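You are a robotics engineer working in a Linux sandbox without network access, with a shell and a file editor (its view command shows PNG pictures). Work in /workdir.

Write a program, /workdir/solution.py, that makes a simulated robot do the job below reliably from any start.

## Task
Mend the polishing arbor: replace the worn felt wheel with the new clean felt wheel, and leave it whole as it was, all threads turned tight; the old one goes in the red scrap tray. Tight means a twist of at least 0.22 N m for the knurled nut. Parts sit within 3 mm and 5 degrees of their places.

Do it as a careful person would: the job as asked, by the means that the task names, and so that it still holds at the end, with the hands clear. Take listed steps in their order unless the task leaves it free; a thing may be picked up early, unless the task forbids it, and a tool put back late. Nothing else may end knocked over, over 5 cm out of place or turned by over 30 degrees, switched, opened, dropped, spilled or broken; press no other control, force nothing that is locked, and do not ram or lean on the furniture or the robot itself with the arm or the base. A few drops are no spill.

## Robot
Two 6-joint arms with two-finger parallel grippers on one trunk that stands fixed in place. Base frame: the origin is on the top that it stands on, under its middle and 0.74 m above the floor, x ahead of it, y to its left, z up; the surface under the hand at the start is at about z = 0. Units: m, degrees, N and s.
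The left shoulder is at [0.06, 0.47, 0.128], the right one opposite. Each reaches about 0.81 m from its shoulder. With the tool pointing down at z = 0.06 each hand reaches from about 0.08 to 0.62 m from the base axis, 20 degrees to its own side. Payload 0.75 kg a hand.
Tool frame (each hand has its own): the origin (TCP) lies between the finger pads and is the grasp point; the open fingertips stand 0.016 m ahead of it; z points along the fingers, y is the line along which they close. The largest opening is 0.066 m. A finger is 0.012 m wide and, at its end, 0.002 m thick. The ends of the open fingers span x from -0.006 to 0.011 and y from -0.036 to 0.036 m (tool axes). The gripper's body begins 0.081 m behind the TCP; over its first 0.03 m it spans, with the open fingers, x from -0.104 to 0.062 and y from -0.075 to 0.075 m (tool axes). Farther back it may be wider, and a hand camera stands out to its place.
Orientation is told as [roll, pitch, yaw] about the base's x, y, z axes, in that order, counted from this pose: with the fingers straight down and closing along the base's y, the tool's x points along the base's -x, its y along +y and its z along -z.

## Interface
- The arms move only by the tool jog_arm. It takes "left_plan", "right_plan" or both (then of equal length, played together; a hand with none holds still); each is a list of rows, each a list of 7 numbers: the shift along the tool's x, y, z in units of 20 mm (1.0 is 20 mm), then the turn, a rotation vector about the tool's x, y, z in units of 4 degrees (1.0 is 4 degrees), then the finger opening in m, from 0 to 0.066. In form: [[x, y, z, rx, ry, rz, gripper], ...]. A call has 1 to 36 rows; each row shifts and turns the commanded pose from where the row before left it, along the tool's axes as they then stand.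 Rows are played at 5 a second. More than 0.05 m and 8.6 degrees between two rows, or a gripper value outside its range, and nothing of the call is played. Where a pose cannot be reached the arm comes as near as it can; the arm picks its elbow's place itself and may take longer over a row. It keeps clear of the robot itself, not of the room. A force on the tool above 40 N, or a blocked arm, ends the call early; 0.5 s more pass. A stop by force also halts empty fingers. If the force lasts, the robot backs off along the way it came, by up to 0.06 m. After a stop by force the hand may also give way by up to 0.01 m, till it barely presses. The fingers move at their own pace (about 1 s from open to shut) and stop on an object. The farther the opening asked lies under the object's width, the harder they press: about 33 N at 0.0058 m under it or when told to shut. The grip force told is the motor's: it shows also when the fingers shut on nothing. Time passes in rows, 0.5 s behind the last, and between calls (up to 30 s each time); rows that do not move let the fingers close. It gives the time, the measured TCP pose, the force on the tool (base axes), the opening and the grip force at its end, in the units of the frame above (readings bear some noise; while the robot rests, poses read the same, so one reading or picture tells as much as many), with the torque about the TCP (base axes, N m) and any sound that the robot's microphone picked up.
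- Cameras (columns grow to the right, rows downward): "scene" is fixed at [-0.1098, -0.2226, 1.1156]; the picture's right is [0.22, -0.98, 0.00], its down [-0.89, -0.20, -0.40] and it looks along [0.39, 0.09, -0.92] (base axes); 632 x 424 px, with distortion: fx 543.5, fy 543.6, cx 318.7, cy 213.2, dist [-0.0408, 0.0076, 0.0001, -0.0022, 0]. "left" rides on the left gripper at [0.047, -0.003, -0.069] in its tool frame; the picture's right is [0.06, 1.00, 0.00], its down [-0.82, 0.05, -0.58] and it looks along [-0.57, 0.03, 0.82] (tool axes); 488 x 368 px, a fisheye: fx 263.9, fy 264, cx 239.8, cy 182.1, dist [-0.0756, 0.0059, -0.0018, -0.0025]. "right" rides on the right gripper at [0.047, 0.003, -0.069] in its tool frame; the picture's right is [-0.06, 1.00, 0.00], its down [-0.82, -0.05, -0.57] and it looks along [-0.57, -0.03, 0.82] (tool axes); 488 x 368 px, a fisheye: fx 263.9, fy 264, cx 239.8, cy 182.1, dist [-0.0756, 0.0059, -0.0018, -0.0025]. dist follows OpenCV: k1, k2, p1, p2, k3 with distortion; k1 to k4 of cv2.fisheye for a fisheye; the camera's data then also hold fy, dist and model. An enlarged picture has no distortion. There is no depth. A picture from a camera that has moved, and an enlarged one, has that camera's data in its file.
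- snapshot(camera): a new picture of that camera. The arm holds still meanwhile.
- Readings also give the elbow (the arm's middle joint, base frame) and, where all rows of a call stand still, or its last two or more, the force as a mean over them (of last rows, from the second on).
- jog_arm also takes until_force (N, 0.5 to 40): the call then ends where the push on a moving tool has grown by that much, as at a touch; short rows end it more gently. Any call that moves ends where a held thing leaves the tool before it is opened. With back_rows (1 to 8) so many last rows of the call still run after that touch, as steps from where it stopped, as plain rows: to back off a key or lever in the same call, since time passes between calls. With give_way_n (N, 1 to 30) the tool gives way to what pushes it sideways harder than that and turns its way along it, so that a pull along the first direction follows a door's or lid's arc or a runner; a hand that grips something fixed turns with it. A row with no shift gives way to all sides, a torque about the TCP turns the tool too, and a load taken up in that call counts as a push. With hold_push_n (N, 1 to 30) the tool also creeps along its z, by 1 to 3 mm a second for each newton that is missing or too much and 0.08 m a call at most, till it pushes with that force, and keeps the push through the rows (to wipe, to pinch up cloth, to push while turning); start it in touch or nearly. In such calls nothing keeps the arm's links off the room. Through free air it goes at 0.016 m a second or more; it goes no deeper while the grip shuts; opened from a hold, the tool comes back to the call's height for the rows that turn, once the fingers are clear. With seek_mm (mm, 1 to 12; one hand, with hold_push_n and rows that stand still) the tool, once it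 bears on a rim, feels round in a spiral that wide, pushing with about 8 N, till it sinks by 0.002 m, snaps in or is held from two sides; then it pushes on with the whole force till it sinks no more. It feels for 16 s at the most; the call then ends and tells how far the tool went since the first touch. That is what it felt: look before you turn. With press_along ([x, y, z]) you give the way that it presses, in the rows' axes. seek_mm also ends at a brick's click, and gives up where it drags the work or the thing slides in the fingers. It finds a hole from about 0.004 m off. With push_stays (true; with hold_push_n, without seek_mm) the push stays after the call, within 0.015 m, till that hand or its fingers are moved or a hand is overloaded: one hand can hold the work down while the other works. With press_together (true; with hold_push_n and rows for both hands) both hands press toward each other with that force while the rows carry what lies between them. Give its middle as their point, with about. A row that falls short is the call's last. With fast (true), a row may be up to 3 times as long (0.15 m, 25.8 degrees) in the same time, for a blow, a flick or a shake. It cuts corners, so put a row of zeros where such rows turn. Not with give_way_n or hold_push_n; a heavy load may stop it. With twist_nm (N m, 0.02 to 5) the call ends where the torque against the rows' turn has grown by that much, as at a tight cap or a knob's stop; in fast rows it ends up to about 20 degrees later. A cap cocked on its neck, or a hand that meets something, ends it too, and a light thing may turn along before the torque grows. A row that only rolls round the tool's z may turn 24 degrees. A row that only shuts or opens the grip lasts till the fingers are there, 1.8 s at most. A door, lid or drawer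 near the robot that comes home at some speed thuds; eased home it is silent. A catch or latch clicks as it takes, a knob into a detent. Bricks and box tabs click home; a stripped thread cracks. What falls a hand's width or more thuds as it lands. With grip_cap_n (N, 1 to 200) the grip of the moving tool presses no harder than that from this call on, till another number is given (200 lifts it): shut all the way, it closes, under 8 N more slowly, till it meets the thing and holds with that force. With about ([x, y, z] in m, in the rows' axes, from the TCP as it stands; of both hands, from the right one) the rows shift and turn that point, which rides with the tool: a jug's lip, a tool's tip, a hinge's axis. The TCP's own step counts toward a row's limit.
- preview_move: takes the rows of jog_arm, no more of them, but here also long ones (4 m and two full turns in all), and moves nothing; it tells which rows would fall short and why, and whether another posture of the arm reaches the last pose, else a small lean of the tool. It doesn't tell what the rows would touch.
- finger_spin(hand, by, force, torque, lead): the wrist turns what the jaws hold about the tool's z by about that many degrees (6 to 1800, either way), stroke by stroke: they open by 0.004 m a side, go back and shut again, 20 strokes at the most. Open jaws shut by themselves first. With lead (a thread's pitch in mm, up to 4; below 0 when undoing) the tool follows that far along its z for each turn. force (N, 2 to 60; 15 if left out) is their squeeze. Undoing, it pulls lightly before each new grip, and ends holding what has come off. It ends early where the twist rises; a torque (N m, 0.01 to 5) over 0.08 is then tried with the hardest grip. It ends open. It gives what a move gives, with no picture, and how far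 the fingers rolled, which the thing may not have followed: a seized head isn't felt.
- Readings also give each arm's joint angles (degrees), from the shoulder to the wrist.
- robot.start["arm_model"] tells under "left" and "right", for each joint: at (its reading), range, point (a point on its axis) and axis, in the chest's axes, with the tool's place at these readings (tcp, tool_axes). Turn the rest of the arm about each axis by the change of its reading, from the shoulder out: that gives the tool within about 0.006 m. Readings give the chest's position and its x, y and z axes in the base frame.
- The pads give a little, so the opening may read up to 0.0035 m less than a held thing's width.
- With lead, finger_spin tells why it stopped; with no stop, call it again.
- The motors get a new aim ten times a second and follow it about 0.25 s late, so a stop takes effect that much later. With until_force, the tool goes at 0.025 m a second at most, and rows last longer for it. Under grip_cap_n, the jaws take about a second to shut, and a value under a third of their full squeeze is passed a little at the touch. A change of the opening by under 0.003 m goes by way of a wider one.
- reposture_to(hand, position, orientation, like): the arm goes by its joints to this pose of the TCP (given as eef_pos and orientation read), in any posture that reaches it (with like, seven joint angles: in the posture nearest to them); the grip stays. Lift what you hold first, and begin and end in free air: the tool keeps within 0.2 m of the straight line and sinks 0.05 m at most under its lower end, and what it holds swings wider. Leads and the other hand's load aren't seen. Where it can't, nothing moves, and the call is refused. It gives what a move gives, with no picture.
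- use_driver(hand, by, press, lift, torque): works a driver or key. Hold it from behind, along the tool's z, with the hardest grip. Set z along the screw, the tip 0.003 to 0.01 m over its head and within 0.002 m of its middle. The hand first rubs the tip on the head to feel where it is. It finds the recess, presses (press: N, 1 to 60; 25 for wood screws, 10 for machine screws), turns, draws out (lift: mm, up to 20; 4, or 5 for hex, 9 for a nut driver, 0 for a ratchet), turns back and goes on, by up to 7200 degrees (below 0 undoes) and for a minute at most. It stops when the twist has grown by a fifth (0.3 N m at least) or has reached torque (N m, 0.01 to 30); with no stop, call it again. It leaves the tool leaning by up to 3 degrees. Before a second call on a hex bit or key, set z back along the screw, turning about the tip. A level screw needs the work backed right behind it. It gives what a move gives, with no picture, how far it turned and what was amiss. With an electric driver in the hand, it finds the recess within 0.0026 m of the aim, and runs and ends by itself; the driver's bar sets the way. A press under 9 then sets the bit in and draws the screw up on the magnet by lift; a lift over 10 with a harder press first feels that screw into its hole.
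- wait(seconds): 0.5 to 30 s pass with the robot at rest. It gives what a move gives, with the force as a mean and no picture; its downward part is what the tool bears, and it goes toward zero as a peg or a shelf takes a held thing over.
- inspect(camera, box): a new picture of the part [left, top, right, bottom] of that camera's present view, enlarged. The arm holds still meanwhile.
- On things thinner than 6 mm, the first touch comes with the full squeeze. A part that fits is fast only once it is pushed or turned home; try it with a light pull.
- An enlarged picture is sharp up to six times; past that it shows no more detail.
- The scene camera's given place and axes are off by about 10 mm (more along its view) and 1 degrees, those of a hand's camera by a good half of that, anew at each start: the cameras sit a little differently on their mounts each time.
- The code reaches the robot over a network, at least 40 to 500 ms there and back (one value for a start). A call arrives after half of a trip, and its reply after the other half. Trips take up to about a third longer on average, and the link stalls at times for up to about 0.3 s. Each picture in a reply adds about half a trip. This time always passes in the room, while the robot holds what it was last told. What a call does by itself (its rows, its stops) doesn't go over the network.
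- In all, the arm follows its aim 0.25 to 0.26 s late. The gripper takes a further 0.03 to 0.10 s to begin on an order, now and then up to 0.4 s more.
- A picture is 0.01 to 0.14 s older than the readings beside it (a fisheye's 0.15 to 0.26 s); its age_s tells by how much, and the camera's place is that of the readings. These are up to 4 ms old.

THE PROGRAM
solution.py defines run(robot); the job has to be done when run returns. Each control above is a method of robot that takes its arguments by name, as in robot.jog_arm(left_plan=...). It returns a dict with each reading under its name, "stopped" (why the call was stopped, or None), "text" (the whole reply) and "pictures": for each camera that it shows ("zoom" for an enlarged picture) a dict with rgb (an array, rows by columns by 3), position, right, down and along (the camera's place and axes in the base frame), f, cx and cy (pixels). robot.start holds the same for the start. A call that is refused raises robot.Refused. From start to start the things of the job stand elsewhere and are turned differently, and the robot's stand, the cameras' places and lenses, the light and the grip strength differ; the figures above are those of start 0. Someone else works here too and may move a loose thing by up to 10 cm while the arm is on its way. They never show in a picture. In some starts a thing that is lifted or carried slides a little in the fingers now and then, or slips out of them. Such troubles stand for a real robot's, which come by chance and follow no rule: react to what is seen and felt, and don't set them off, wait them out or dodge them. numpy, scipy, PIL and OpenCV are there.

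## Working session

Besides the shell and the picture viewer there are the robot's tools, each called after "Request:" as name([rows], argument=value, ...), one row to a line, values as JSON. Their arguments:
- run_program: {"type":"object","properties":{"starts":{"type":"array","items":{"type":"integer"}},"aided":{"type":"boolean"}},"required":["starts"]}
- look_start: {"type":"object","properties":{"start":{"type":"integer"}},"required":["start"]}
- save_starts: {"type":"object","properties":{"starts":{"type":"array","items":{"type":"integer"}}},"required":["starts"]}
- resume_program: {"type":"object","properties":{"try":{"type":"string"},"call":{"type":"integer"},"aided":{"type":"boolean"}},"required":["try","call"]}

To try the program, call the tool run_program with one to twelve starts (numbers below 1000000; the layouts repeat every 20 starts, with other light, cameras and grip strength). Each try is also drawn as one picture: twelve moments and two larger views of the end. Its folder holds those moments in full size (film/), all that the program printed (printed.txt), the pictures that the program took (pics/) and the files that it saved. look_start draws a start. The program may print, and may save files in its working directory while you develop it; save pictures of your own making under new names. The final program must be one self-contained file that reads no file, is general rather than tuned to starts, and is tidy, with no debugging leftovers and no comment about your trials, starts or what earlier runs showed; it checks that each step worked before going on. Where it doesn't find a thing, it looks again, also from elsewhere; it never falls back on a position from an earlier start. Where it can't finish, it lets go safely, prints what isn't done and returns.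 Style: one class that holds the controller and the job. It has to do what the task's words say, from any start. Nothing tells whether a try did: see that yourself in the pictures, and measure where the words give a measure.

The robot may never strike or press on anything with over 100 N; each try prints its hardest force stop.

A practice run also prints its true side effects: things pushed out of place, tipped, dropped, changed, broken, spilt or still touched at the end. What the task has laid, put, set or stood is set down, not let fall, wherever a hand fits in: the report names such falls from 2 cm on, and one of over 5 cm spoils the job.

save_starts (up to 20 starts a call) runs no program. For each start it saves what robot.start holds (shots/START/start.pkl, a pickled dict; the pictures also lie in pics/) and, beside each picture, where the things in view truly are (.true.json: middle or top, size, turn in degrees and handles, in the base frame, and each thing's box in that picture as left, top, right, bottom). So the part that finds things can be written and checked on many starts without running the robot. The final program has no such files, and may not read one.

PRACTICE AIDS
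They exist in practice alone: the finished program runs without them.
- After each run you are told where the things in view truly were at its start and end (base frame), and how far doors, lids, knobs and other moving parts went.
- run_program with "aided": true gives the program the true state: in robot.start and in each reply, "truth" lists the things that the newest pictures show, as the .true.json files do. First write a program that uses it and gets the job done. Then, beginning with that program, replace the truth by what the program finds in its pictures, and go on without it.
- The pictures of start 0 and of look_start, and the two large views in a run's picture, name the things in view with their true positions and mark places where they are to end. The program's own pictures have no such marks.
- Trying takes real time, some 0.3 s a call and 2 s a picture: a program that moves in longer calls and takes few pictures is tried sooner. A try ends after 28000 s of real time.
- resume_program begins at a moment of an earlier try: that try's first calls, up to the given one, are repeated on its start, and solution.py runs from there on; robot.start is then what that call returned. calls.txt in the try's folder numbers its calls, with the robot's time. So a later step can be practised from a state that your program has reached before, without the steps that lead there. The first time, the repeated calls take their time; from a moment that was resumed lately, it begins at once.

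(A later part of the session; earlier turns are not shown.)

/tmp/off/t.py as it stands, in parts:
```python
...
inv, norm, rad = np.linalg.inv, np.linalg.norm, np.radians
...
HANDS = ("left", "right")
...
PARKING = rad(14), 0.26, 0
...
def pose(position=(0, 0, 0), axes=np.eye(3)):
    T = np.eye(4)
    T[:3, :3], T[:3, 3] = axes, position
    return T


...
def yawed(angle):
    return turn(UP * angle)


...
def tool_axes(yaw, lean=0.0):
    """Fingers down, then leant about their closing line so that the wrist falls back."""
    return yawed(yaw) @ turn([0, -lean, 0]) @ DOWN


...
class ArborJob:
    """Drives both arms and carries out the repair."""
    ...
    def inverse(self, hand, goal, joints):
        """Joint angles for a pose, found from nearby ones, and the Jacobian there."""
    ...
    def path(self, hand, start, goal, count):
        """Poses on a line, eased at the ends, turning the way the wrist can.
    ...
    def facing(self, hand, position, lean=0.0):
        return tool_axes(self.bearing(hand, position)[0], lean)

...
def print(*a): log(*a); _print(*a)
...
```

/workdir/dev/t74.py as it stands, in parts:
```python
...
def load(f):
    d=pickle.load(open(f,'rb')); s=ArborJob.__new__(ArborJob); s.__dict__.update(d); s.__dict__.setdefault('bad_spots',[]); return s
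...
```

```bash
cd /workdir; sed -n 376,480p runs/063_start7115/log.txt | cut -c1-200; ls runs/063_start7115/v*.png | sed -n '/v18[0-9]/,$p' | xargs -n1 basename | tr '\n' ' '
```

```text
   fit v185 0.73 hub:0.81 felt:0.69 fill 0.68 moved mm   0.1  -0.2   0.5 deg   0.1  -0.2  -0.1
   fit v185 0.43 hub:0.30 felt:0.50 fill 0.71 moved mm  -2.9  -1.9  -2.2 deg   0.3  -0.0  -2.1
   fit v185 0.72 hub:0.81 felt:0.66 fill 0.68 moved mm   0.1  -0.2   0.5 deg   0.1  -0.1   0.1
   fit v185 0.74 hub:0.83 felt:0.70 fill 0.68 moved mm   0.0   0.0   0.0 deg   0.1  -0.2   0.0
   fit v185 0.73 bore:0.58 pin hole:0.76 hub:0.86 felt:0.69 fill 0.68 moved mm  -0.0  -0.0  -0.0 deg  -0.1   0.1  -0.1
HOLD True clean wheel mm   0.1   0.1  -0.1 deg  -0.0   0.0   0.1 pos [ 7.5 -0.1 49.6]
#186 264s jog_ar l 5  [103.3 138.1 188.1] [0.2, -8.1, -158.7] F [-0.4, -1.0, -6.8] M 0.0 g 0.0473 32.5 
#187 268s jog_ar l 16  [198.5 -27.5 190.5] [0.6, -7.7, -80.6] F [4.3, -15.3, 3.8] M 0.04 g 0.0001 22.3 stopped in row 16 (left hand): the held thing left the tool; the commanded pose is now the measur
Setback: the clean wheel slipped out of the fingers.
RECOVER
== saved recover187 at call 187
#189 271s jog_ar l 3  [195.2 -28.2 192.1] [-0.2, -8.1, -80.6] F [3.0, -7.7, -0.4] M 0.02 g 0.066 0.1 
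#190 273s jog_ar l 5  [191.8 -26.5 237.2] [-0.8, -8.8, -80.6] F [-3.4, 14.4, -7.1] M 0.0 g 0.066 0.0 
CREEP mm   0.0  -0.1   0.1 deg   0.0   0.0   0.0
   fit v192 0.02 felt:0.04 fill 0.00 moved mm  -7.7   4.5 -17.2 deg   4.0   5.3  -0.6
   fit v192 0.07 hub:0.05 felt:0.08 fill 0.00 moved mm   0.3  16.1  18.7 deg  28.9   1.8  -4.5
   fit v192 0.04 felt:0.07 fill 0.00 moved mm  -2.8   3.7  -0.9 deg   7.7   6.6   2.9
   fit v192 0.07 hub:0.01 felt:0.10 fill 0.00 moved mm   0.6  -1.5  -8.1 deg  -5.1  -4.3   3.5
   fit v193 0.03 hub:0.03 felt:0.04 fill 0.00 moved mm  -7.1   7.2 -32.2 deg  -6.1  -4.8   0.1
   fit v193 0.06 hub:0.06 felt:0.06 fill 0.00 moved mm  -0.7  14.7  -4.2 deg  28.5   5.6  -1.8
   fit v193 0.05 hub:0.08 felt:0.04 fill 0.00 moved mm  -2.2   2.2  -1.5 deg   2.0   5.1   0.2
   fit v193 0.06 hub:0.03 felt:0.08 fill 0.00 moved mm   0.2  -4.2 -13.4 deg  -4.2  -4.3   0.9
   fit v194 0.03 felt:0.04 fill 0.00 moved mm  -7.7   8.7 -51.6 deg   3.8   0.8   0.7
   fit v194 0.09 hub:0.05 felt:0.11 fill 0.00 moved mm   6.0 -14.1 -19.1 deg -19.8 -13.4   1.2
   fit v194 0.03 hub:0.01 felt:0.05 fill 0.00 moved mm   0.1   3.5   7.8 deg   8.6   1.7   0.2
   fit v194 0.10 hub:0.13 felt:0.09 fill 0.00 moved mm  -4.6  -1.5  -6.1 deg -12.6   7.2   1.1
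   fit v195 0.05 hub:0.04 felt:0.05 fill 0.00 moved mm   7.2  -5.0  10.2 deg  -9.6  -4.1  -2.2
   fit v195 0.06 hub:0.06 felt:0.06 fill 0.00 moved mm   0.8  -7.7 -26.8 deg   4.5   4.5 -10.0
   fit v195 0.03 hub:0.02 felt:0.03 fill 0.00 moved mm   0.2   1.5   1.0 deg   3.7   1.7   1.0
   fit v195 0.09 hub:0.02 felt:0.13 fill 0.00 moved mm  -3.2  -7.2  -4.4 deg   5.1   5.5   3.8
   fit v196 0.29 hub:0.29 felt:0.29 fill 0.00 moved mm  -4.4  28.3  25.8 deg  10.5   1.4  -4.8
   fit v196 0.21 hub:0.30 felt:0.15 fill 0.00 moved mm   2.3  15.3  13.1 deg   8.6   6.2   0.3
   fit v196 0.65 hub:0.47 felt:0.77 fill 0.00 moved mm   3.2 -23.5 -16.2 deg   9.7   2.2  -4.6
#197 278s jog_ar l 2  [190.7 -26.9 280.2] [-1.1, -9.3, -80.7] F [-3.9, 14.4, -8.1] M -0.01 g 0.066 0.1 
CREEP mm   0.0  -0.1   0.3 deg   0.1   0.0   0.0
   fit v199 0.04 hub:0.01 felt:0.06 fill 0.00 moved mm  -9.5   9.3   0.8 deg   2.9  -2.0  -0.6
   fit v199 0.09 hub:0.01 felt:0.13 fill 0.00 moved mm  -2.4   8.5   4.2 deg  23.9   4.5   1.1
   fit v199 0.05 felt:0.07 fill 0.00 moved mm  -1.0   0.8  -1.2 deg  -3.5   0.3   5.1
   fit v199 0.07 hub:0.01 felt:0.10 fill 0.00 moved mm  -2.5  -0.7  -4.5 deg  -0.6   3.9   0.1
   fit v200 0.04 hub:0.01 felt:0.07 fill 0.00 moved mm  -5.4   3.8 -33.0 deg   1.7  -0.9  -1.2
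   fit v200 0.07 hub:0.08 felt:0.06 fill 0.00 moved mm   0.0  14.7  10.8 deg  29.4   5.0  -5.5
   fit v200 0.03 hub:0.04 felt:0.02 fill 0.00 moved mm  -0.8   1.3   1.0 deg   4.0   3.1   5.6
   fit v200 0.09 hub:0.02 felt:0.12 fill 0.00 moved mm  -1.0  -3.6 -11.4 deg   0.1   5.8   0.8
   fit v201 0.04 hub:0.01 felt:0.06 fill 0.00 moved mm  -7.0   9.4 -37.7 deg  -1.5   1.6  -8.2
   fit v201 0.06 hub:0.05 felt:0.07 fill 0.00 moved mm  -1.6  13.7 -12.5 deg  23.9   6.2   6.8
   fit v201 0.05 hub:0.07 felt:0.04 fill 0.00 moved mm   3.3  -1.7   1.0 deg  -4.6  -6.3  -2.9
   fit v201 0.11 hub:0.15 felt:0.08 fill 0.00 moved mm  -1.6   2.7   1.0 deg  -6.7   0.8   2.0
   fit v202 0.08 hub:0.10 felt:0.07 fill 0.00 moved mm   6.3  -3.3  10.7 deg  -9.2  -1.6   1.8
   fit v202 0.07 hub:0.05 felt:0.07 fill 0.00 moved mm   3.2 -12.4 -35.5 deg  -7.1  -0.4   1.7
   fit v202 0.02 hub:0.01 felt:0.02 fill 0.00 moved mm  -0.4   1.3   4.7 deg  -1.8  -0.2   1.7
   fit v202 0.09 hub:0.11 felt:0.07 fill 0.00 moved mm   1.8  -2.3  -5.3 deg -11.2  -4.7  -5.5
   fit v203 0.27 hub:0.25 felt:0.28 fill 0.00 moved mm   2.8  21.5  13.5 deg   9.5   0.8  18.0
   fit v203 0.28 hub:0.24 felt:0.30 fill 0.00 moved mm   2.5   7.1   5.3 deg   6.3   6.8  -3.2
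   fit v203 0.13 hub:0.11 felt:0.14 fill 0.00 moved mm   0.9  -0.3   1.5 deg   3.6  -2.3  14.5
   fit v203 0.60 hub:0.31 felt:0.77 fill 0.00 moved mm   0.8 -17.7 -13.2 deg   9.2   1.9   2.6
#204 287s jog_ar l 20  [306.8 405.5 242.9] [-1.6, -1.2, -19.9] F [6.9, -1.3, 3.4] M 0.01 g 0.066 0.1 
   fit v206 0.79 hub:0.68 felt:0.85 fill 0.00 moved mm   9.5  -5.2 -29.4 deg  -0.1   0.1  24.8
#207 292s jog_ar l 11  [243.7 194.3 238.6] [0.7, -0.8, -60.6] F [-3.2, 6.2, -4.9] M 0.0 g 0.066 0.0 
CREEP mm   0.0  -0.2   0.2 deg   0.0   0.0   0.0
   fit v209 0.57 hub:0.40 felt:0.73 fill 0.65 moved mm   6.0  -9.6   3.5 deg  -2.3  10.6   9.7
   fit v210 0.00  fill 0.00 moved mm   0.0   0.0   0.0 deg   0.0   0.0   0.0
   fit v210 0.00  fill 0.00 moved mm   0.0   0.0   0.0 deg   0.0   0.0   0.0
   fit v210 0.00  fill 0.00 moved mm   0.0   0.0   0.0 deg   0.0   0.0   0.0
   fit v210 0.00  fill 0.00 moved mm   0.0   0.0   0.0 deg   0.0   0.0   0.0
#211 297s jog_ar l 10  [ 29.1 183.2 244.4] [2.3, -0.7, -100.5] F [-0.1, -4.9, 0.4] M -0.02 g 0.066 0.0 
CREEP mm   0.0   0.2   0.0 deg   0.1  -0.0  -0.0
   fit v213 0.58 hub:0.88 felt:0.36 fill 0.00 moved mm   1.4  -5.5  -1.7 deg  -2.5  -1.1 -19.3
#214 302s jog_ar l 16  [338.1 334.  234.2] [-1.5, 0.4, -30.5] F [-5.0, 2.2, -4.7] M -0.02 g 0.066 0.2 
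CREEP mm   0.2  -0.1   0.2 deg  -0.1  -0.1   0.0
#217 308s jog_ar l 20  [308.7 209.7 241.6] [0.7, 0.5, -130.1] F [-4.5, 5.6, -5.1] M 0.05 g 0.066 0.0 
CREEP mm   0.1  -0.2   0.2 deg   0.0   0.0   0.0
   fit v219 0.57 hub:0.88 felt:0.33 fill 0.00 moved mm  -1.0   0.1   0.8 deg  -2.3   1.1   6.2
#220 312s jog_ar l 10  [150.1 201.4 244.3] [0.8, 1.9, -175.4] F [2.2, -7.1, 3.9] M 0.03 g 0.066 0.1 
CREEP mm   0.0   0.2  -0.1 deg   0.0   0.0   0.0
#223 321s jog_ar l 32  [113.7 129.9 239.5] [0.4, -1.0, -10.9] F [0.0, 7.2, -4.7] M -0.03 g 0.066 0.0 
CREEP mm   0.0  -0.2   0.2 deg   0.0   0.0   0.0
#226 326s jog_ar l 15  [311.3 402.7 238.6] [-1.3, -0.2, -19.1] F [6.6, -2.8, 3.0] M 0.05 g 0.066 0.0 
#227 328s jog_ar r 10  [ 252.6 -200.3  234.6] [-4.5, -1.1, 56.4] F [-2.9, -6.0, -4.5] M -0.04 g 0.0662 0.0 
CREEP mm   0.0   0.1   0.2 deg   0.0   0.0   0.0
   fit v229 0.63 hub:0.82 felt:0.54 fill 0.00 moved mm  -1.8   2.2   3.4 deg   3.0   1.7  -1.7
   fit v229 0.30 hub:0.20 felt:0.40 fill 0.50 moved mm   6.9  -4.2  11.3 deg   0.0  -2.0  -0.0
   fit v230 0.00  fill 0.00 moved mm   0.0   0.0   0.0 deg   0.0   0.0   0.0
   fit v230 0.00  fill 0.00 moved mm   0.0   0.0   0.0 deg   0.0   0.0   0.0
   fit v230 0.00  fill 0.00 moved mm   0.0   0.0   0.0 deg   0.0   0.0   0.0
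   fit v230 0.00  fill 0.00 moved mm   0.0   0.0   0.0 deg   0.0   0.0   0.0
#231 333s jog_ar r 11  [  35.8 -190.5  238.5] [-4.6, 1.3, 96.1] F [-1.0, 6.4, 1.7] M 0.04 g 0.0662 0.1 
CREEP mm   0.0  -0.2  -0.1 deg   0.0   0.0   0.0
   fit v233 0.57 hub:0.86 felt:0.40 fill 0.00 moved mm   2.0  -0.4  -1.6 deg  -0.7  -2.0   7.4
#234 339s jog_ar r 16  [ 338.9 -337.6  234.7] [-2.4, -3.4, 26.2] F [-4.9, -1.9, -2.9] M 0.02 g 0.0662 0.0 
CREEP mm   0.2   0.0   0.2 deg   0.0  -0.1  -0.0
   fit v236 0.49 hub:0.33 felt:0.57 fill 0.00 moved mm  -4.5  -0.1  -6.9 deg  -6.4   1.9  -5.8
#237 345s jog_ar r 20  [ 316.  -216.5  235.5] [-2.9, 3.9, 125.9] F [-4.9, -5.9, -3.5] M -0.04 g 0.0662 0.1 
CREEP mm  -0.2   0.4   0.1 deg   0.0   0.0   0.0
   fit v239 0.56 hub:0.48 felt:0.60 fill 0.00 moved mm  -6.2  -0.2  -5.9 deg   1.9   0.5  14.4
#240 349s jog_ar r 10  [ 155.7 -206.3  237.3] [0.2, 5.0, 171.2] F [3.2, 6.2, 1.7] M 0.02 g 0.0662 0.1 
CREEP mm  -0.2  -0.2  -0.1 deg   0.0   0.0   0.0
   fit v242 0.67 hub:0.85 felt:0.58 fill 0.00 moved mm  -1.9   2.0   0.6 deg   3.8   1.9   3.8
#243 358s jog_ar r 32  [ 119.9 -138.9  235.3] [-1.9, -4.1, 6.4] F [-1.0, -4.4, -1.6] M 0.02 g 0.0662 0.0 
CREEP mm   0.0   0.1   0.0 deg   0.0   0.0   0.0
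   fit v245 0.54 hub:0.67 felt:0.47 fill 0.00 moved mm  15.0  -8.3 -10.3 deg  -0.3  -4.0   5.5
#246 363s jog_ar r 15  [ 310.3 -408.9  236.2] [-1.6, -4.3, 15.2] F [6.4, 2.2, 3.3] M -0.02 g 0.0662 0.0 
   fit v248 0.74 hub:0.68 felt:0.77 fill 0.00 moved mm   5.2  -3.0 -16.0 deg  -0.3   0.3  27.4
Stopped: the clean wheel is nowhere to be seen. Not done: mount the clean wheel; put on the nut and tighten it.
STEP recover
RECOVER
v185_left.png v192_left.png v193_left.png v194_left.png v195_left.png v196_left.png v199_left.png v200_left.png v201_left.png v202_left.png v203_left.png v206_scene.png v209_left.png v210_left.png v213_left.png v216_left.png v219_left.png v222_left.png v225_left.png v229_right.png v230_right.png v233_right.png v236_right.png v239_right.png v242_right.png v245_right.png v248_scene.png v253_left.png v254_left.png v257_left.png v258_left.png v261_scene.png v264_left.png v265_left.png v268_left.png v271_left.png v274_left.png v277_left.png v280_left.png v284_right.png v287_right.png v290_right.png v293_right.png v296_right.png v299_right.png v302_scene.png 
```

```bash
cd /workdir; sed -n 212,232p runs/063_start7103/log.txt | cut -c1-220; sed -n 90,104p runs/063_start7103/calls.txt | cut -c1-200
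```

```text
   fit v88 0.43 boss:0.01 face:0.83 fill 0.81 moved mm   0.0   0.0   0.0 deg   0.0  -0.0   0.1
NOTE nut [308.   24.7 126.6] tilt 0.7 yaw -2.2 stack 
#93 155s jog_ar l 3  [307.7  24.8 144.9] [-2.1, -1.1, 156.6] F [2.9, -5.4, -0.5] M 0.01 g 0.0407 32.8 
#94 159s jog_ar l 14  [307.7  26.9 149.1] [0.4, -2.7, 84.2] F [-0.9, 2.3, -5.6] M -0.01 g 0.0407 32.9 
NOTE nut [308.   24.7 128. ] tilt 0.7 yaw -2.2 stack 
PULL True 3.7/-6 7.6/-7
#97 162s jog_ar l 3  [306.8  29.8 180. ] [0.6, -3.3, 84.4] F [-7.3, 13.8, -7.7] M -0.01 g 0.0407 32.8 
#98 164s jog_ar l 7  [306.6  29.8 180.5] [1.4, 3.4, -60.7] F [-2.5, 3.2, -1.5] M 0.03 g 0.0407 32.6 
#100 169s jog_ar l 11  [222.7 179.5 197.3] [1.0, 1.2, -59.3] F [-4.0, 6.6, -3.6] M -0.01 g 0.0 25.4 stopped in row 9 (left hand): the held thing left the tool; the commanded pose is now the measured one
Setback: the nut slipped out of the fingers.
RECOVER
== saved recover100 at call 100
#101 169s jog_ar l 1  [223.2 179.2 198.8] [1.0, 1.1, -59.3] F [-3.3, 5.8, -5.2] M 0.02 g 0.0 25.9 heard: thud, thud
#102 172s jog_ar l 3  [223.4 179.  198.6] [1.0, 1.0, -59.3] F [1.2, -3.4, 2.3] M -0.01 g 0.066 0.1 
#103 174s jog_ar l 5  [224.7 177.4 238.7] [1.0, 1.0, -59.2] F [-3.1, 4.9, -4.9] M 0.0 g 0.066 0.1 
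CREEP mm   0.2   0.0   0.2 deg  -0.1  -0.1  -0.0
   fit v105 0.00  fill 0.00 moved mm   0.0   0.0   0.0 deg   0.0   0.0   0.0
   fit v105 0.00  fill 0.00 moved mm   0.0   0.0   0.0 deg   0.0   0.0   0.0
   fit v105 0.00  fill 0.00 moved mm   0.0   0.0   0.0 deg   0.0   0.0   0.0
   fit v105 0.00  fill 0.00 moved mm   0.0   0.0   0.0 deg   0.0   0.0   0.0
   fit v105 0.00  fill 0.00 moved mm   0.0   0.0   0.0 deg   0.0   0.0   0.0
90 152.0 s jog_arm
91 152.9 s jog_arm
92 153.8 s jog_arm
93 155.2 s jog_arm
94 158.7 s jog_arm
95 159.5 s jog_arm
96 160.5 s jog_arm
97 161.8 s jog_arm
98 163.9 s jog_arm
99 166.1 s jog_arm
100 168.6 s jog_arm
101 169.4 s jog_arm
102 172.3 s jog_arm
103 174.0 s jog_arm
104 175.2 s wait
```

```bash
cd /workdir/runs/063_start7115; python3 /workdir/mos.py 4 400 v194_left.png v196_left.png v206_scene.png v209_left.png v213_left.png v216_left.png v219_left.png v222_left.png v225_left.png v229_right.png v233_right.png v242_right.png; ls film; cat /workdir/mos.py
```

```text
00_0s.png
01_24s.png
02_48s.png
03_67s.png
04_95s.png
05_123s.png
06_159s.png
07_199s.png
08_247s.png
09_292s.png
10_364s.png
11_451s.png
import sys,cv2,numpy as np
def mosaic(files,cols=2,out='/workdir/pics/v.png',w=None):
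    ims=[cv2.imread(f) if isinstance(f,str) else f for f in files]
    if w: ims=[cv2.resize(i,(w,int(i.shape[0]*w/i.shape[1])),interpolation=cv2.INTER_AREA if w<i.shape[1] else cv2.INTER_CUBIC) for i in ims]
    H=max(i.shape[0] for i in ims);W=max(i.shape[1] for i in ims)
    rows=(len(ims)+cols-1)//cols
    o=np.zeros((rows*H,cols*W,3),np.uint8)
    for k,i in enumerate(ims):
        y,x=k//cols*H,k%cols*W
        o[y:y+i.shape[0],x:x+i.shape[1]]=i
        if isinstance(files[k],str): cv2.putText(o,'/'.join(files[k].split('/')[-3:])[-40:].replace('/pics','').replace('.png',''),(x+3,y+12),0,0.4,(0,255,0),1)
    cv2.imwrite(out,o)
if __name__=='__main__':
    a=sys.argv[1:]
    cols=int(a[0]); w=None
    if a[1].isdigit(): w=int(a[1]); a=a[1:]
    mosaic(a[1:],cols,w=w)
```

View /workdir/pics/v.png

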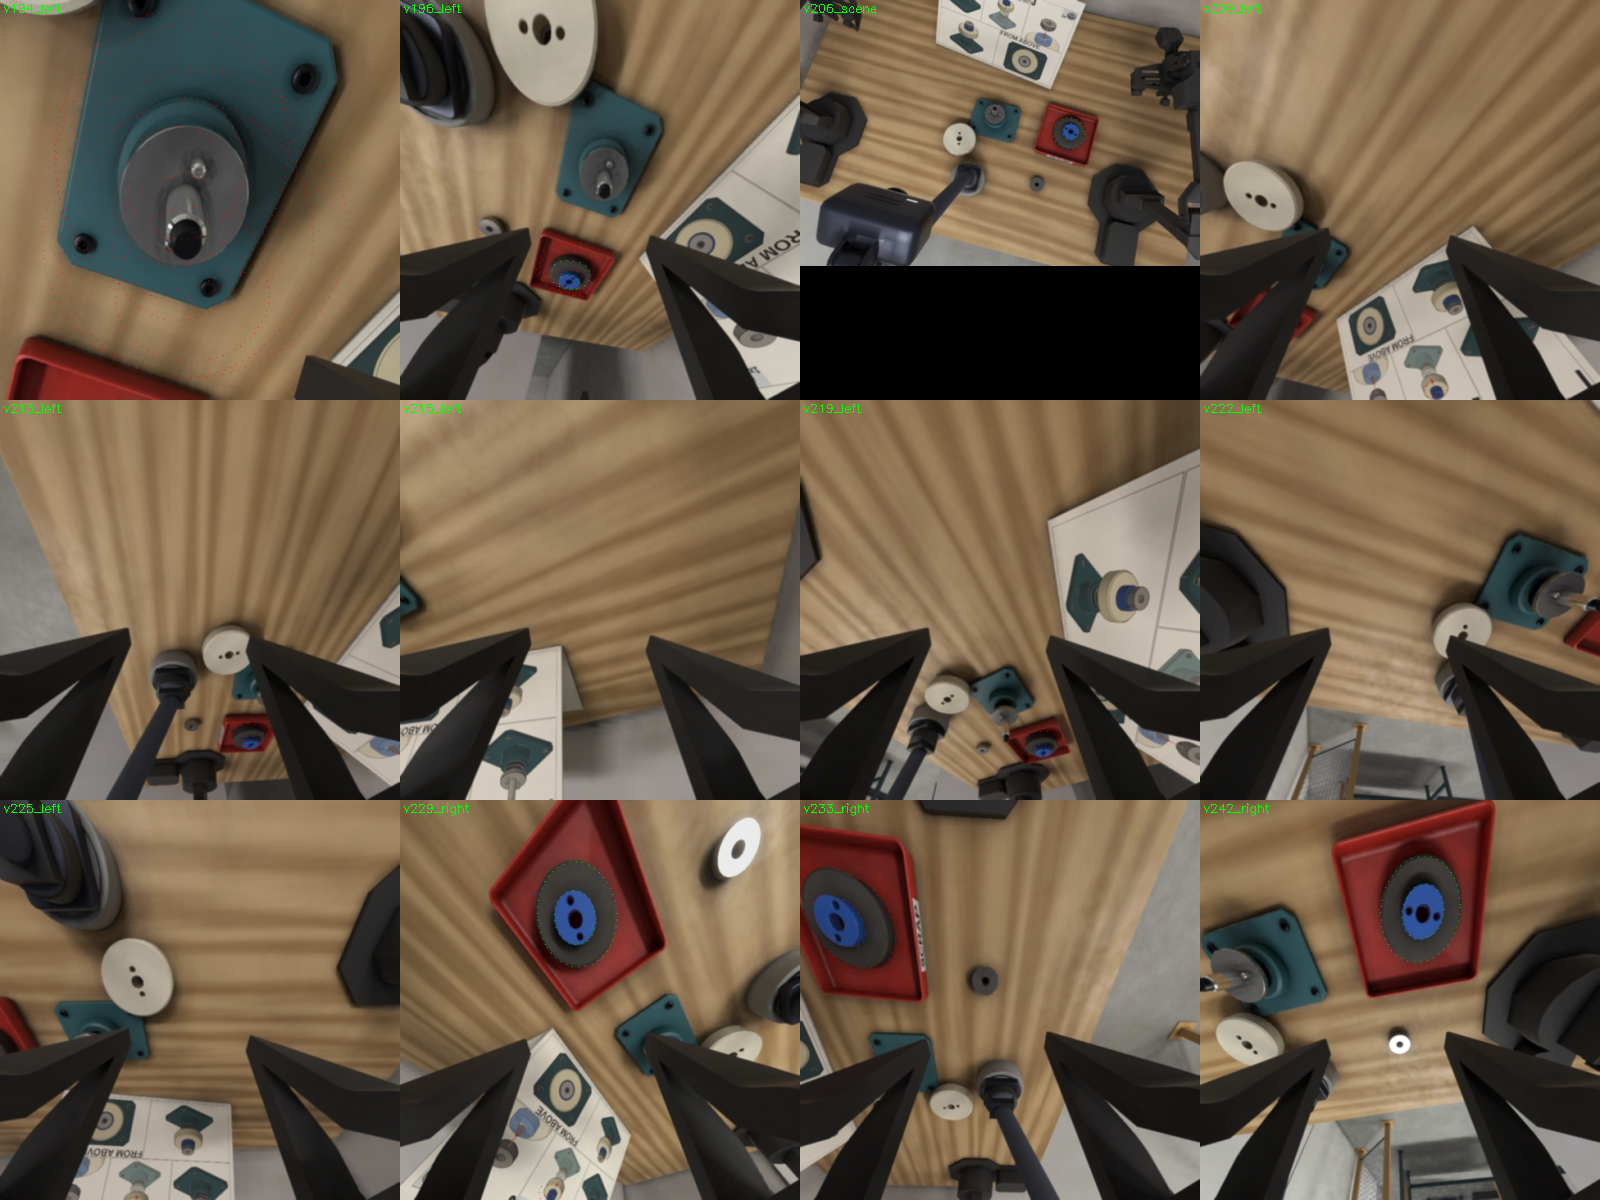

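```bash
cd /workdir/runs; for d in 0[3-6]*; do if grep -q slipped $d/printed.txt 2>/dev/null; then echo "$d | $(grep slipped $d/printed.txt | sed 's/Setback: the //; s/ slipped out of the fingers.//' | tr '\n' ',') | $(grep -E '^(Done|Stopped)' $d/printed.txt | cut -c1-50) | $(grep -h 'held thing left' $d/log.txt 2>/dev/null | sed -E 's/.*jog_ar ([lr]) ([0-9]+) +(\{[^}]*\})? *(\[[^]]*\]).*stopped in row ([0-9]+).*/\1 \5of\2 \4/' | tr '\n' ';')"; fi; done; ls -d 0[3-6]* | wc -l
```

```text
037_start205 | clean wheel, | Done: the clean wheel is on, its nut is tight, and | l 11of11 [229.6 158.2 116.2];
037_start224 | worn wheel,nut,nut, | Done: the clean wheel is on, its nut is tight, and | r 11of11 [306.5  11.8 188.4];l 1of1 [140.6 181.5  87.7];l 3of3 [180.7 199.1  36. ];
038_start101 | nut,worn wheel,worn wheel,worn wheel, | Done: the clean wheel is on, its nut is tight, and | l 1of1 [ 83.1 199.9  33.1];r 10of12 [255.7  65.1 172.1];r 11of11 [ 259.5 -146.1  193.1];r 9of11 [258.6 -38.5 121.7];
038_start125 | nut, | Done: the clean wheel is on, its nut is tight, and | r 6of6 [  75.8 -183.8  185.3];
038_start128 | nut, | Done: the clean wheel is on, its nut is tight, and | l 10of11 [140.1 158.4  81.2];
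038_start2 | worn wheel, | Done: the clean wheel is on, its nut is tight, and | r 12of12 [302.9 -31.  186.1];
038_start205 | nut, | Stopped: the nut is nowhere to be seen. Not done:  | r 5of7 [201.7 -35.1 184.7];
038_start9 | nut,nut, | Done: the clean wheel is on, its nut is tight, and | l 11of11 [ 70.8 153.5  88.8];l 11of11 [ 75.9 150.7  88.2];
039_start5 | worn wheel, | Stopped: there is no room on the bench. Not done:  | r 12of12 [202.1 -31.7 186.2];
039_start9 | nut, | Done: the clean wheel is on, its nut is tight, and | l 7of14 [324.4  34.  147.5];
040_start14 | nut, | Done: the clean wheel is on, its nut is tight, and | l 10of11 [187.1  56.2  81.5];
040_start16 | clean wheel,nut, | Done: the clean wheel is on, its nut is tight, and | l 12of12 [302.1 191.3 118. ];r 12of12 [ 137.1 -179.    85. ];
040_start18 | nut, | Stopped: there were too many setbacks. Not done: t | l 3of3 [254.9  22.3 185. ];
040_start5 | nut,nut,nut, | Done: the clean wheel is on, its nut is tight, and | r 12of12 [  96.3 -181.6   86.4];r 12of12 [  86.4 -173.7   83. ];r 11of11 [  79.2 -181.    87.4];
043_start0 | nut, | Stopped: the nut is nowhere to be seen. Not done:  | l 1of1 [ -0.5 200.6  56.3];
043_start16 | nut, | Stopped: the worn wheel is nowhere to be seen. Not | r 3of3 [303.3 -27.  183. ];
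043_start18 | nut, | Stopped: the worn wheel is nowhere to be seen. Not | l 1of1 [ 41.1 178.4  34.5];
043_start9 | nut, | Stopped: the worn wheel is nowhere to be seen. Not | l 7of14 [325.   34.1 146.5];
044_start0 | nut,nut,nut,nut, |  | l 1of1 [  2.5 209.5  31.3];l 16of18 [  3.2 210.2  32.5];l 18of18 [ -9.6 202.8  39.1];l 11of12 [165.9  57.9  78. ];
044_start2 | nut, |  | r 11of11 [ 139.8 -179.8   88.3];
044_start217 | nut,nut,nut, |  | l 12of12 [  3.1 240.9  88.4];l 18of18 [ -6.6 232.   38.9];l 11of11 [-13.9 210.8  39.6];
044_start224 | nut, |  | l 1of1 [ -2.3 209.7  32.2];
044_start5 | nut, |  | r 12of12 [  38.  -201.1   86.5];
045_start0 | nut, |  | l 18of18 [  8.  203.8  38.2];
045_start2 | nut, |  | r 1of1 [  -2.  -218.1   29.6];
045_start217 | nut, |  | l 12of12 [ 34.  193.1  86.7];
045_start5 | nut, |  | r 1of3 [  -0.4 -209.2   89.6];
048_start300 | nut, | Done: the clean wheel is on, its nut is tight, and | l 9of12 [303.1 361.1  63.7];
048_start301 | nut,nut, | Done: the clean wheel is on, its nut is tight, and | l 3of11 [256.5  82.7 191. ];l 11of12 [ 79.3 200.9  78.9];
048_start304 | clean wheel,nut, | Done: the clean wheel is on, its nut is tight, and | l 5of5 [315.3 205.1 184.8];l 9of12 [181.3 198.9  62.4];
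048_start311 | nut, | Done: the clean wheel is on, its nut is tight, and | l 10of10 [ 49.9 194.4 194.9];
050_start341 | worn wheel,nut, | Done: the clean wheel is on, its nut is tight, and | r 11of11 [257.5  63.7 189.2];l 11of11 [ 41.3 191.5  84. ];
050_start347 | nut, | Done: the clean wheel is on, its nut is tight, and | l 15of17 [  3.1 200.7  40.8];
050_start351 | clean wheel,nut, | Done: the clean wheel is on, its nut is tight, and | l 11of11 [187.4 287.4 118.1];l 6of6 [ -1.6 209.3  93.1];
052_start362 | clean wheel, | Done: the clean wheel is on, its nut is tight, and | l 11of11 [214.1 203.3 116.5];
052_start376 | worn wheel, | Stopped: row 7 steps farther than a row can; nothi | r 11of11 [302.5 -26.1 190.2];
054_start404 | worn wheel, | Done: the clean wheel is on, its nut is tight, and | r 11of11 [306.6  10.9 193.7];
054_start406 | nut,nut, | Done: the clean wheel is on, its nut is tight, and | r 1of6 [  78.8 -202.5   88.3];r 1of1 [  80.6 -198.   187.4];
054_start408 | clean wheel, | Done: the clean wheel is on, its nut is tight, and | l 5of5 [360.4 232.  188.3];
054_start409 | nut, | Done: the clean wheel is on, its nut is tight, and | l 6of6 [140.7 179.5  91.9];
056_start417 | nut,nut,clean wheel,nut, | Done: the clean wheel is on, its nut is tight, and | 
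058_start415 | nut, | Done: the clean wheel is on, its nut is tight, and | 
058_start417 | clean wheel, | Done: the clean wheel is on, its nut is tight, and | 
058_start422 | worn wheel, | Done: the clean wheel is on, its nut is tight, and | 
060_start424 | nut,nut,nut, | Done: the clean wheel is on, its nut is tight, and | 
062_start432 | worn wheel, | Done: the clean wheel is on, its nut is tight, and | r 10of12 [310.8   9.6 169.1];
062_start437 | worn wheel, | Done: the clean wheel is on, its nut is tight, and | r 5of5 [ 260.5 -219.9  106.6];r 1of1 [ 260.5 -219.9  106.5];
062_start438 | clean wheel, | Done: the clean wheel is on, its nut is tight, and | l 12of12 [189.8 250.7 110. ];
062_start451 | nut,worn wheel,clean wheel, | Done: the clean wheel is on, its nut is tight, and | l 10of10 [ 45.9 196.8 196.1];r 11of11 [200.8  71.3 188.3];l 5of5 [188.7 292.4 190.7];
063_start7100 | worn wheel, | Done: the clean wheel is on, its nut is tight, and | l 9of12 [304.6 123.9 167.1];
063_start7103 | nut, | Stopped: the nut is nowhere to be seen. Not done:  | l 9of11 [222.7 179.5 197.3];
063_start7104 | nut, | Done: the clean wheel is on, its nut is tight, and | l 6of6 [180. 200.  92.];
063_start7109 | clean wheel, | Done: the clean wheel is on, its nut is tight, and | l 9of11 [334.1 166.6 104.5];
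063_start7110 | clean wheel, | Done: the clean wheel is on, its nut is tight, and | l 9of12 [278.7 211.7 101.8];
063_start7115 | clean wheel, | Stopped: the clean wheel is nowhere to be seen. No | l 16of16 [198.5 -27.5 190.5];
063_start7119 | nut, | Done: the clean wheel is on, its nut is tight, and | l 1of1 [ 59.8 198.8  33.8];
194
```

```bash
cd /workdir; cat dev/e20.py dev/e15.py dev/e10.py dev/mk.sh dev/final.sh dev/off.sh dev/ed.py dev/t74.py; ls dev | tr '\n' ' '; python3 - <<'EOF'
import pickle
d=pickle.load(open('shots/0/start.pkl','rb'))
for k,v in d['arm_model']['left'].items(): print(k,v)
EOF
```

```text
def run(robot):
    s=Dev(robot,'/workdir/runs/040_start16/state_scrap_worn_wheel.pkl')
    try: s.mount_clean_wheel()
    except Setback as e: print(e)
    print(open('log.txt').read()[-10:])
class Drop(Dev):
    budget={'nut':3,'worn wheel':0,'clean wheel':0}
    def setup(s):
        s.rng=np.random.default_rng(int(abs(s.now['left_eef_pos'][0]*1e4)+abs(s.lenses['scene']['position'][0])*1e7)); s.left=dict(s.budget); s.truth={}
    def look(s,name,*a,**k):
        r=s.robot._r; keep=r.inspect
        class R:
            def __getattr__(_,k): return getattr(r,k)
            def inspect(_,**a):
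                x=keep(**a); s.truth=x.get('truth') or s.truth; return x
        s.robot._r=R()
        try: return super().look(name,*a,**k)
        finally: s.robot._r=r
    def note(s,name,T):
        super().note(name,T)
        if T is not None and name not in s.stack: log('   TRUTH',str([t for t in (s.truth if isinstance(s.truth,list) else s.truth.items()) if name.split()[0] in str(t).lower()[:60]])[:260])
    def travel(s,hand,goal):
        arm=s.arms[hand]
        if arm.held is not None and arm.load not in s.places and s.left[arm.load]>0 and not getattr(s,'busy',0) and s.rng.random()<0.6:
            here=s.tool(hand); arbor=s.places['arbor'][:3,3]
            ends=sorted((here,goal),key=lambda T:norm((T[:3,3]-arbor)[:2]))
            d=(ends[1]-ends[0])[:3,3]; L=norm(d[:2])+1e-6
            t=min(1,s.rng.choice([s.rng.uniform(0.01,0.05),s.rng.uniform(0.04,0.12),s.rng.uniform(0,L)])/L)
            p=ends[0][:3,3]+t*d; p[2]=CLEAR
            a=s.rng.uniform(0,2*np.pi); tilt=rad(s.rng.choice([0,10,25]))
            T=pose(p,turn(tilt*np.array([np.cos(a),np.sin(a),0]))@s.facing(hand,p,min(tilt_of(here[:3,:3]@DOWN),rad(20))))
            super().travel(hand,T)
            s.left[arm.load]-=1
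            print('INJECT',arm.load,'at',((p-arbor)*1e3).round(),'tilt %.0f'%np.degrees(tilt))
            arm.held=None; s.grip(hand,0.056); s.grip(hand,0)
            raise Setback('dropped on purpose')
        super().travel(hand,goal)
    def attempt(s,step,*a): 
        log('STEP',step.__name__); ArborJob.attempt(s,step,*(a or (14,))); a or s.save(step.__name__)
def run(robot):
    s=Drop(robot); s.setup(); s.run()
def run(robot):
    Dev(robot).run()
#!/bin/bash
cd /workdir/dev; cat p1_head.py p2_ctrl.py $(ls p3_job.py 2>/dev/null) dbg.py $1 > ../solution.py; python3 -m py_compile ../solution.py
#!/bin/bash
cd /workdir/dev; (cat p1_head.py p2_ctrl.py p3_job.py; printf 'def run(robot):\n    ArborJob(robot).run()\n') > ../solution.py; python3 -m py_compile ../solution.py
#!/bin/bash
# offline test: off.sh script.py
mkdir -p /tmp/off; rm -f /tmp/off/*; cd /workdir/dev; cat p1_head.py p2_ctrl.py $(ls p3_job.py 2>/dev/null) dbg.py $1 > /tmp/off/t.py; cd /tmp/off; python3 t.py
def sub(p,pairs):
    s=open(p).read()
    for a,b in pairs:
        assert s.count(a)==1,(s.count(a),a)
        s=s.replace(a,b)
    open(p,'w').write(s)
def between(p,a,b):
    s=open(p).read(); i=s.index(a); return s[i:s.index(b,i)] if b else s[i:]
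P1,P2,P3=('/workdir/dev/'+x for x in ('p1_head.py','p2_ctrl.py','p3_job.py'))
import glob,copy,time,collections
from multiprocessing import Pool
files={}
for f in sorted(glob.glob('/workdir/runs/04[89]_*/state_survey.pkl')+glob.glob('/workdir/runs/05[04]_*/state_survey.pkl')):
    files[int(f.split('start')[1].split('/')[0])%20]=f
def load(f):
    d=pickle.load(open(f,'rb')); s=ArborJob.__new__(ArborJob); s.__dict__.update(d); s.__dict__.setdefault('bad_spots',[]); return s
class Sim(ArborJob):
    def pick(s,h,name,axes):
        T=s.grasp_pose(name,axes()); s.arms[h].held=inv(T)@s.places[name]; s.arms[h].load=name; s.note(name,None)
    def travel(s,*a): pass
    def look_past(s,*a): return None
    def set_down(s,h,p):
        s.note('nut',pose(p)); s.arms[h].held=s.arms[h].load=None; s.trail.append(h[0]+str(tuple((p[:2]*100).round().astype(int).tolist())))
_b=bareness
def bareness(v,*a,**k): return 1.0 if v is None else _b(v,*a,**k)
def job(k):
    out=[]
    for late in (0,1):
      for p in [(0.1,0.3),(0.3,0.35),(-0.05,0.2),(0.1,-0.3),(0.05,-0.2),(0.4,-0.38),(0.12,0.0),(-0.08,-0.15)]:
        s=load(files[k]); s.__class__=Sim; s.trail=[]
        if late:
            s.note('worn wheel',raised(s.places['tray'],0.004)); s.note('clean wheel',raised(s.places['arbor'],FLANGE_TOP))
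        if any(norm(T[:2,3]-p)<0.09 for T in s.places.values()): continue
        s.note('nut',pose([*p,0]))
        try: s.remove_nut([s.nut_hand()] if late else HANDS); r='ok'
        except (Setback,Trouble) as e: r='FAIL '+str(e)
        if r!='ok' or len(s.trail)>2: out.append(f'{k} {s.nut_hand()} arbor {(s.places["arbor"][:2,3]*100).round()} late {late} {p} {r} {s.trail}')
    return out
if __name__=='__main__':
    with Pool(min(8,os.cpu_count())) as P:
        for o in P.imap(job,sorted(files)):
            for l in o: print(l)
X1.pkl ba.pkl ba.py col.py dbg.py e1.py e10.py e11.py e12.py e13.py e14.py e15.py e16.py e2.py e20.py e21.py e21c.py e22.py e23.py e24.py e3.py e4.py e5.py e6.py e7.py e8.py e9.py ed.py final.sh flip.py flipcases.pkl he.py lib0.py mk.sh mountstat.py nutcases.pkl off.sh p1_head.py p2_ctrl.py p3_job.py t1.py t2.py t20.py t21.py t30.py t31.py t32.pkl t32.py t33.pkl t33.py t34.py t35.py t36.py t37.py t38.py t39.py t40.py t41.py t42.py t43.py t44.py t45.py t46.py t47.py t48.py t50.py t51.py t52.py t60.py t70.py t71.py t72.py t73.py t74.py vis0.py at [38.58, -0.42, 0.0, 79.8, -0.14, 101.41, 38.46]
range [[-175.0, 175.0], [-104.0, 70.0], [0.0, 0.0], [2.0, 178.0], [-175.0, 175.0], [-105.0, 126.0], [-175.0, 175.0]]
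point [[0.06, 0.47, -0.048], [0.06, 0.47, 0.0], [0.06, 0.47, 0.0], [0.1048, 0.4342, 0.3005], [0.2585, 0.3116, 0.3373], [0.3353, 0.2503, 0.3558], [0.3344, 0.2514, 0.251]]
axis [[0.0, 0.0, -1.0], [0.6237, 0.7817, 0.0], [0.0, 0.0, 0.0], [0.6237, 0.7817, 0.0], [-0.7683, 0.613, -0.1843], [0.6233, 0.782, 0.0024], [0.0092, -0.0104, 0.9999]]
slides [False, False, False, False, False, False, False]
tcp [0.3336, 0.2524, 0.156]
tool_axes [[-1.0, 0.0009, 0.0084], [0.001, 0.9999, 0.0104], [-0.0084, 0.0104, -0.9999]]
```

```bash
cd /workdir/runs/063_start7115; python3 - <<'EOF'
import cv2,numpy as np
a=cv2.imread('v196_left.png'); b=cv2.imread('v225_left.png'); print(a.shape,b.shape)
s=a.shape[1]/400
A=cv2.resize(a[0:int(130*s),int(60*s):int(220*s)],(640,520),interpolation=cv2.INTER_CUBIC)
B=cv2.resize(b[int(120*s):int(250*s),int(60*s):int(220*s)],(640,520),interpolation=cv2.INTER_CUBIC)
cv2.imwrite('/workdir/pics/v.png',np.hstack([A,B]))
EOF
```

```text
(488, 488, 3) (488, 488, 3)
```

View /workdir/pics/v.png

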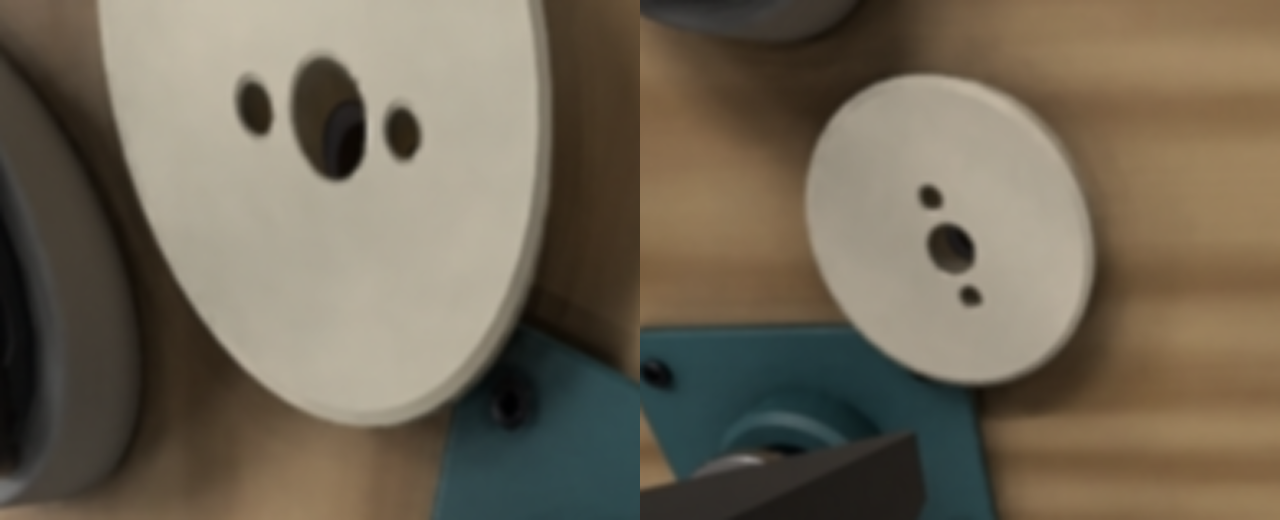

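```bash
cd /workdir/dev; cat > t75.py <<'EOF'
d=pickle.load(open('/workdir/runs/063_start7115/state_recover187.pkl','rb')); s=ArborJob.__new__(ArborJob); s.__dict__.update(d)
for P in ([0.27,0,0.27],[0.3,0,0.27],[0.24,0,0.27],[0.27,0,0.32]):
  for hand in HANDS:
    for extra in (0,30):
      sh=s.arms[hand].points[1]; inw=-np.sign(sh[1])
      pos=sh*[1,1,0]+yawed(inw*PARKING[0])@[PARKING[1],0,0.24]
      A=pose(pos,s.facing(hand,pos))
      for back in (0.03,0.13):
        ax=tool_axes(inw*np.pi/2,rad(90+extra))
        B=pose(np.array(P)-back*ax[:,2],ax)
        j=s.inverse(hand,A,s.arms[hand].zero)[0]; js=[]
        for T in s.path(hand,A,B,20):
            j,J=s.inverse(hand,T,j); js.append(np.degrees(j))
        js=np.array(js)
        if hand=='left': print(P,hand,extra,back,'end',js[-1].round(),'min wrist pitch %.0f'%js[:,4].min(),'max step %.0f'%abs(np.diff(js,axis=0)).max())
EOF
./off.sh t75.py
```

```text
[0.27, 0, 0.27] left 0 0.03 end [  49.    1.  121.  121.   50. -133.] min wrist pitch 23 max step 23
[0.27, 0, 0.27] left 0 0.13 end [  34.  -11.  134.  110.   62. -128.] min wrist pitch 37 max step 15
[0.27, 0, 0.27] left 30 0.03 end [  52.   20.  122.  148.   88. -158.] min wrist pitch 13 max step 44
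[0.27, 0, 0.27] left 30 0.13 end [  41.   22.  136.  138.  105. -163.] min wrist pitch 24 max step 29
[0.3, 0, 0.27] left 0 0.03 end [  45.    4.  116.  117.   52. -130.] min wrist pitch 26 max step 21
[0.3, 0, 0.27] left 0 0.13 end [  30.   -6.  129.  108.   65. -127.] min wrist pitch 39 max step 15
[0.3, 0, 0.27] left 30 0.03 end [  48.   22.  118.  145.   88. -155.] min wrist pitch 16 max step 40
[0.3, 0, 0.27] left 30 0.13 end [  38.   24.  131.  135.  103. -160.] min wrist pitch 26 max step 26
[0.24, 0, 0.27] left 0 0.03 end [  53.   -2.  125.  125.   47. -137.] min wrist pitch 19 max step 26
[0.24, 0, 0.27] left 0 0.13 end [  38.  -16.  139.  113.   59. -129.] min wrist pitch 35 max step 16
[0.24, 0, 0.27] left 30 0.03 end [  56.   17.  126.  151.   88. -161.] min wrist pitch 10 max step 54
[0.24, 0, 0.27] left 30 0.13 end [  46.   20.  141.  141.  106. -166.] min wrist pitch 22 max step 32
[0.27, 0, 0.32] left 0 0.03 end [  49.   -4.  115.  113.   46. -121.] min wrist pitch 26 max step 18
[0.27, 0, 0.32] left 0 0.13 end [  34.  -16.  128.  104.   59. -116.] min wrist pitch 41 max step 13
[0.27, 0, 0.32] left 30 0.03 end [  52.   12.  120.  147.   80. -153.] min wrist pitch 16 max step 40
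[0.27, 0, 0.32] left 30 0.13 end [  41.   12.  136.  139.   97. -156.] min wrist pitch 27 max step 25
```

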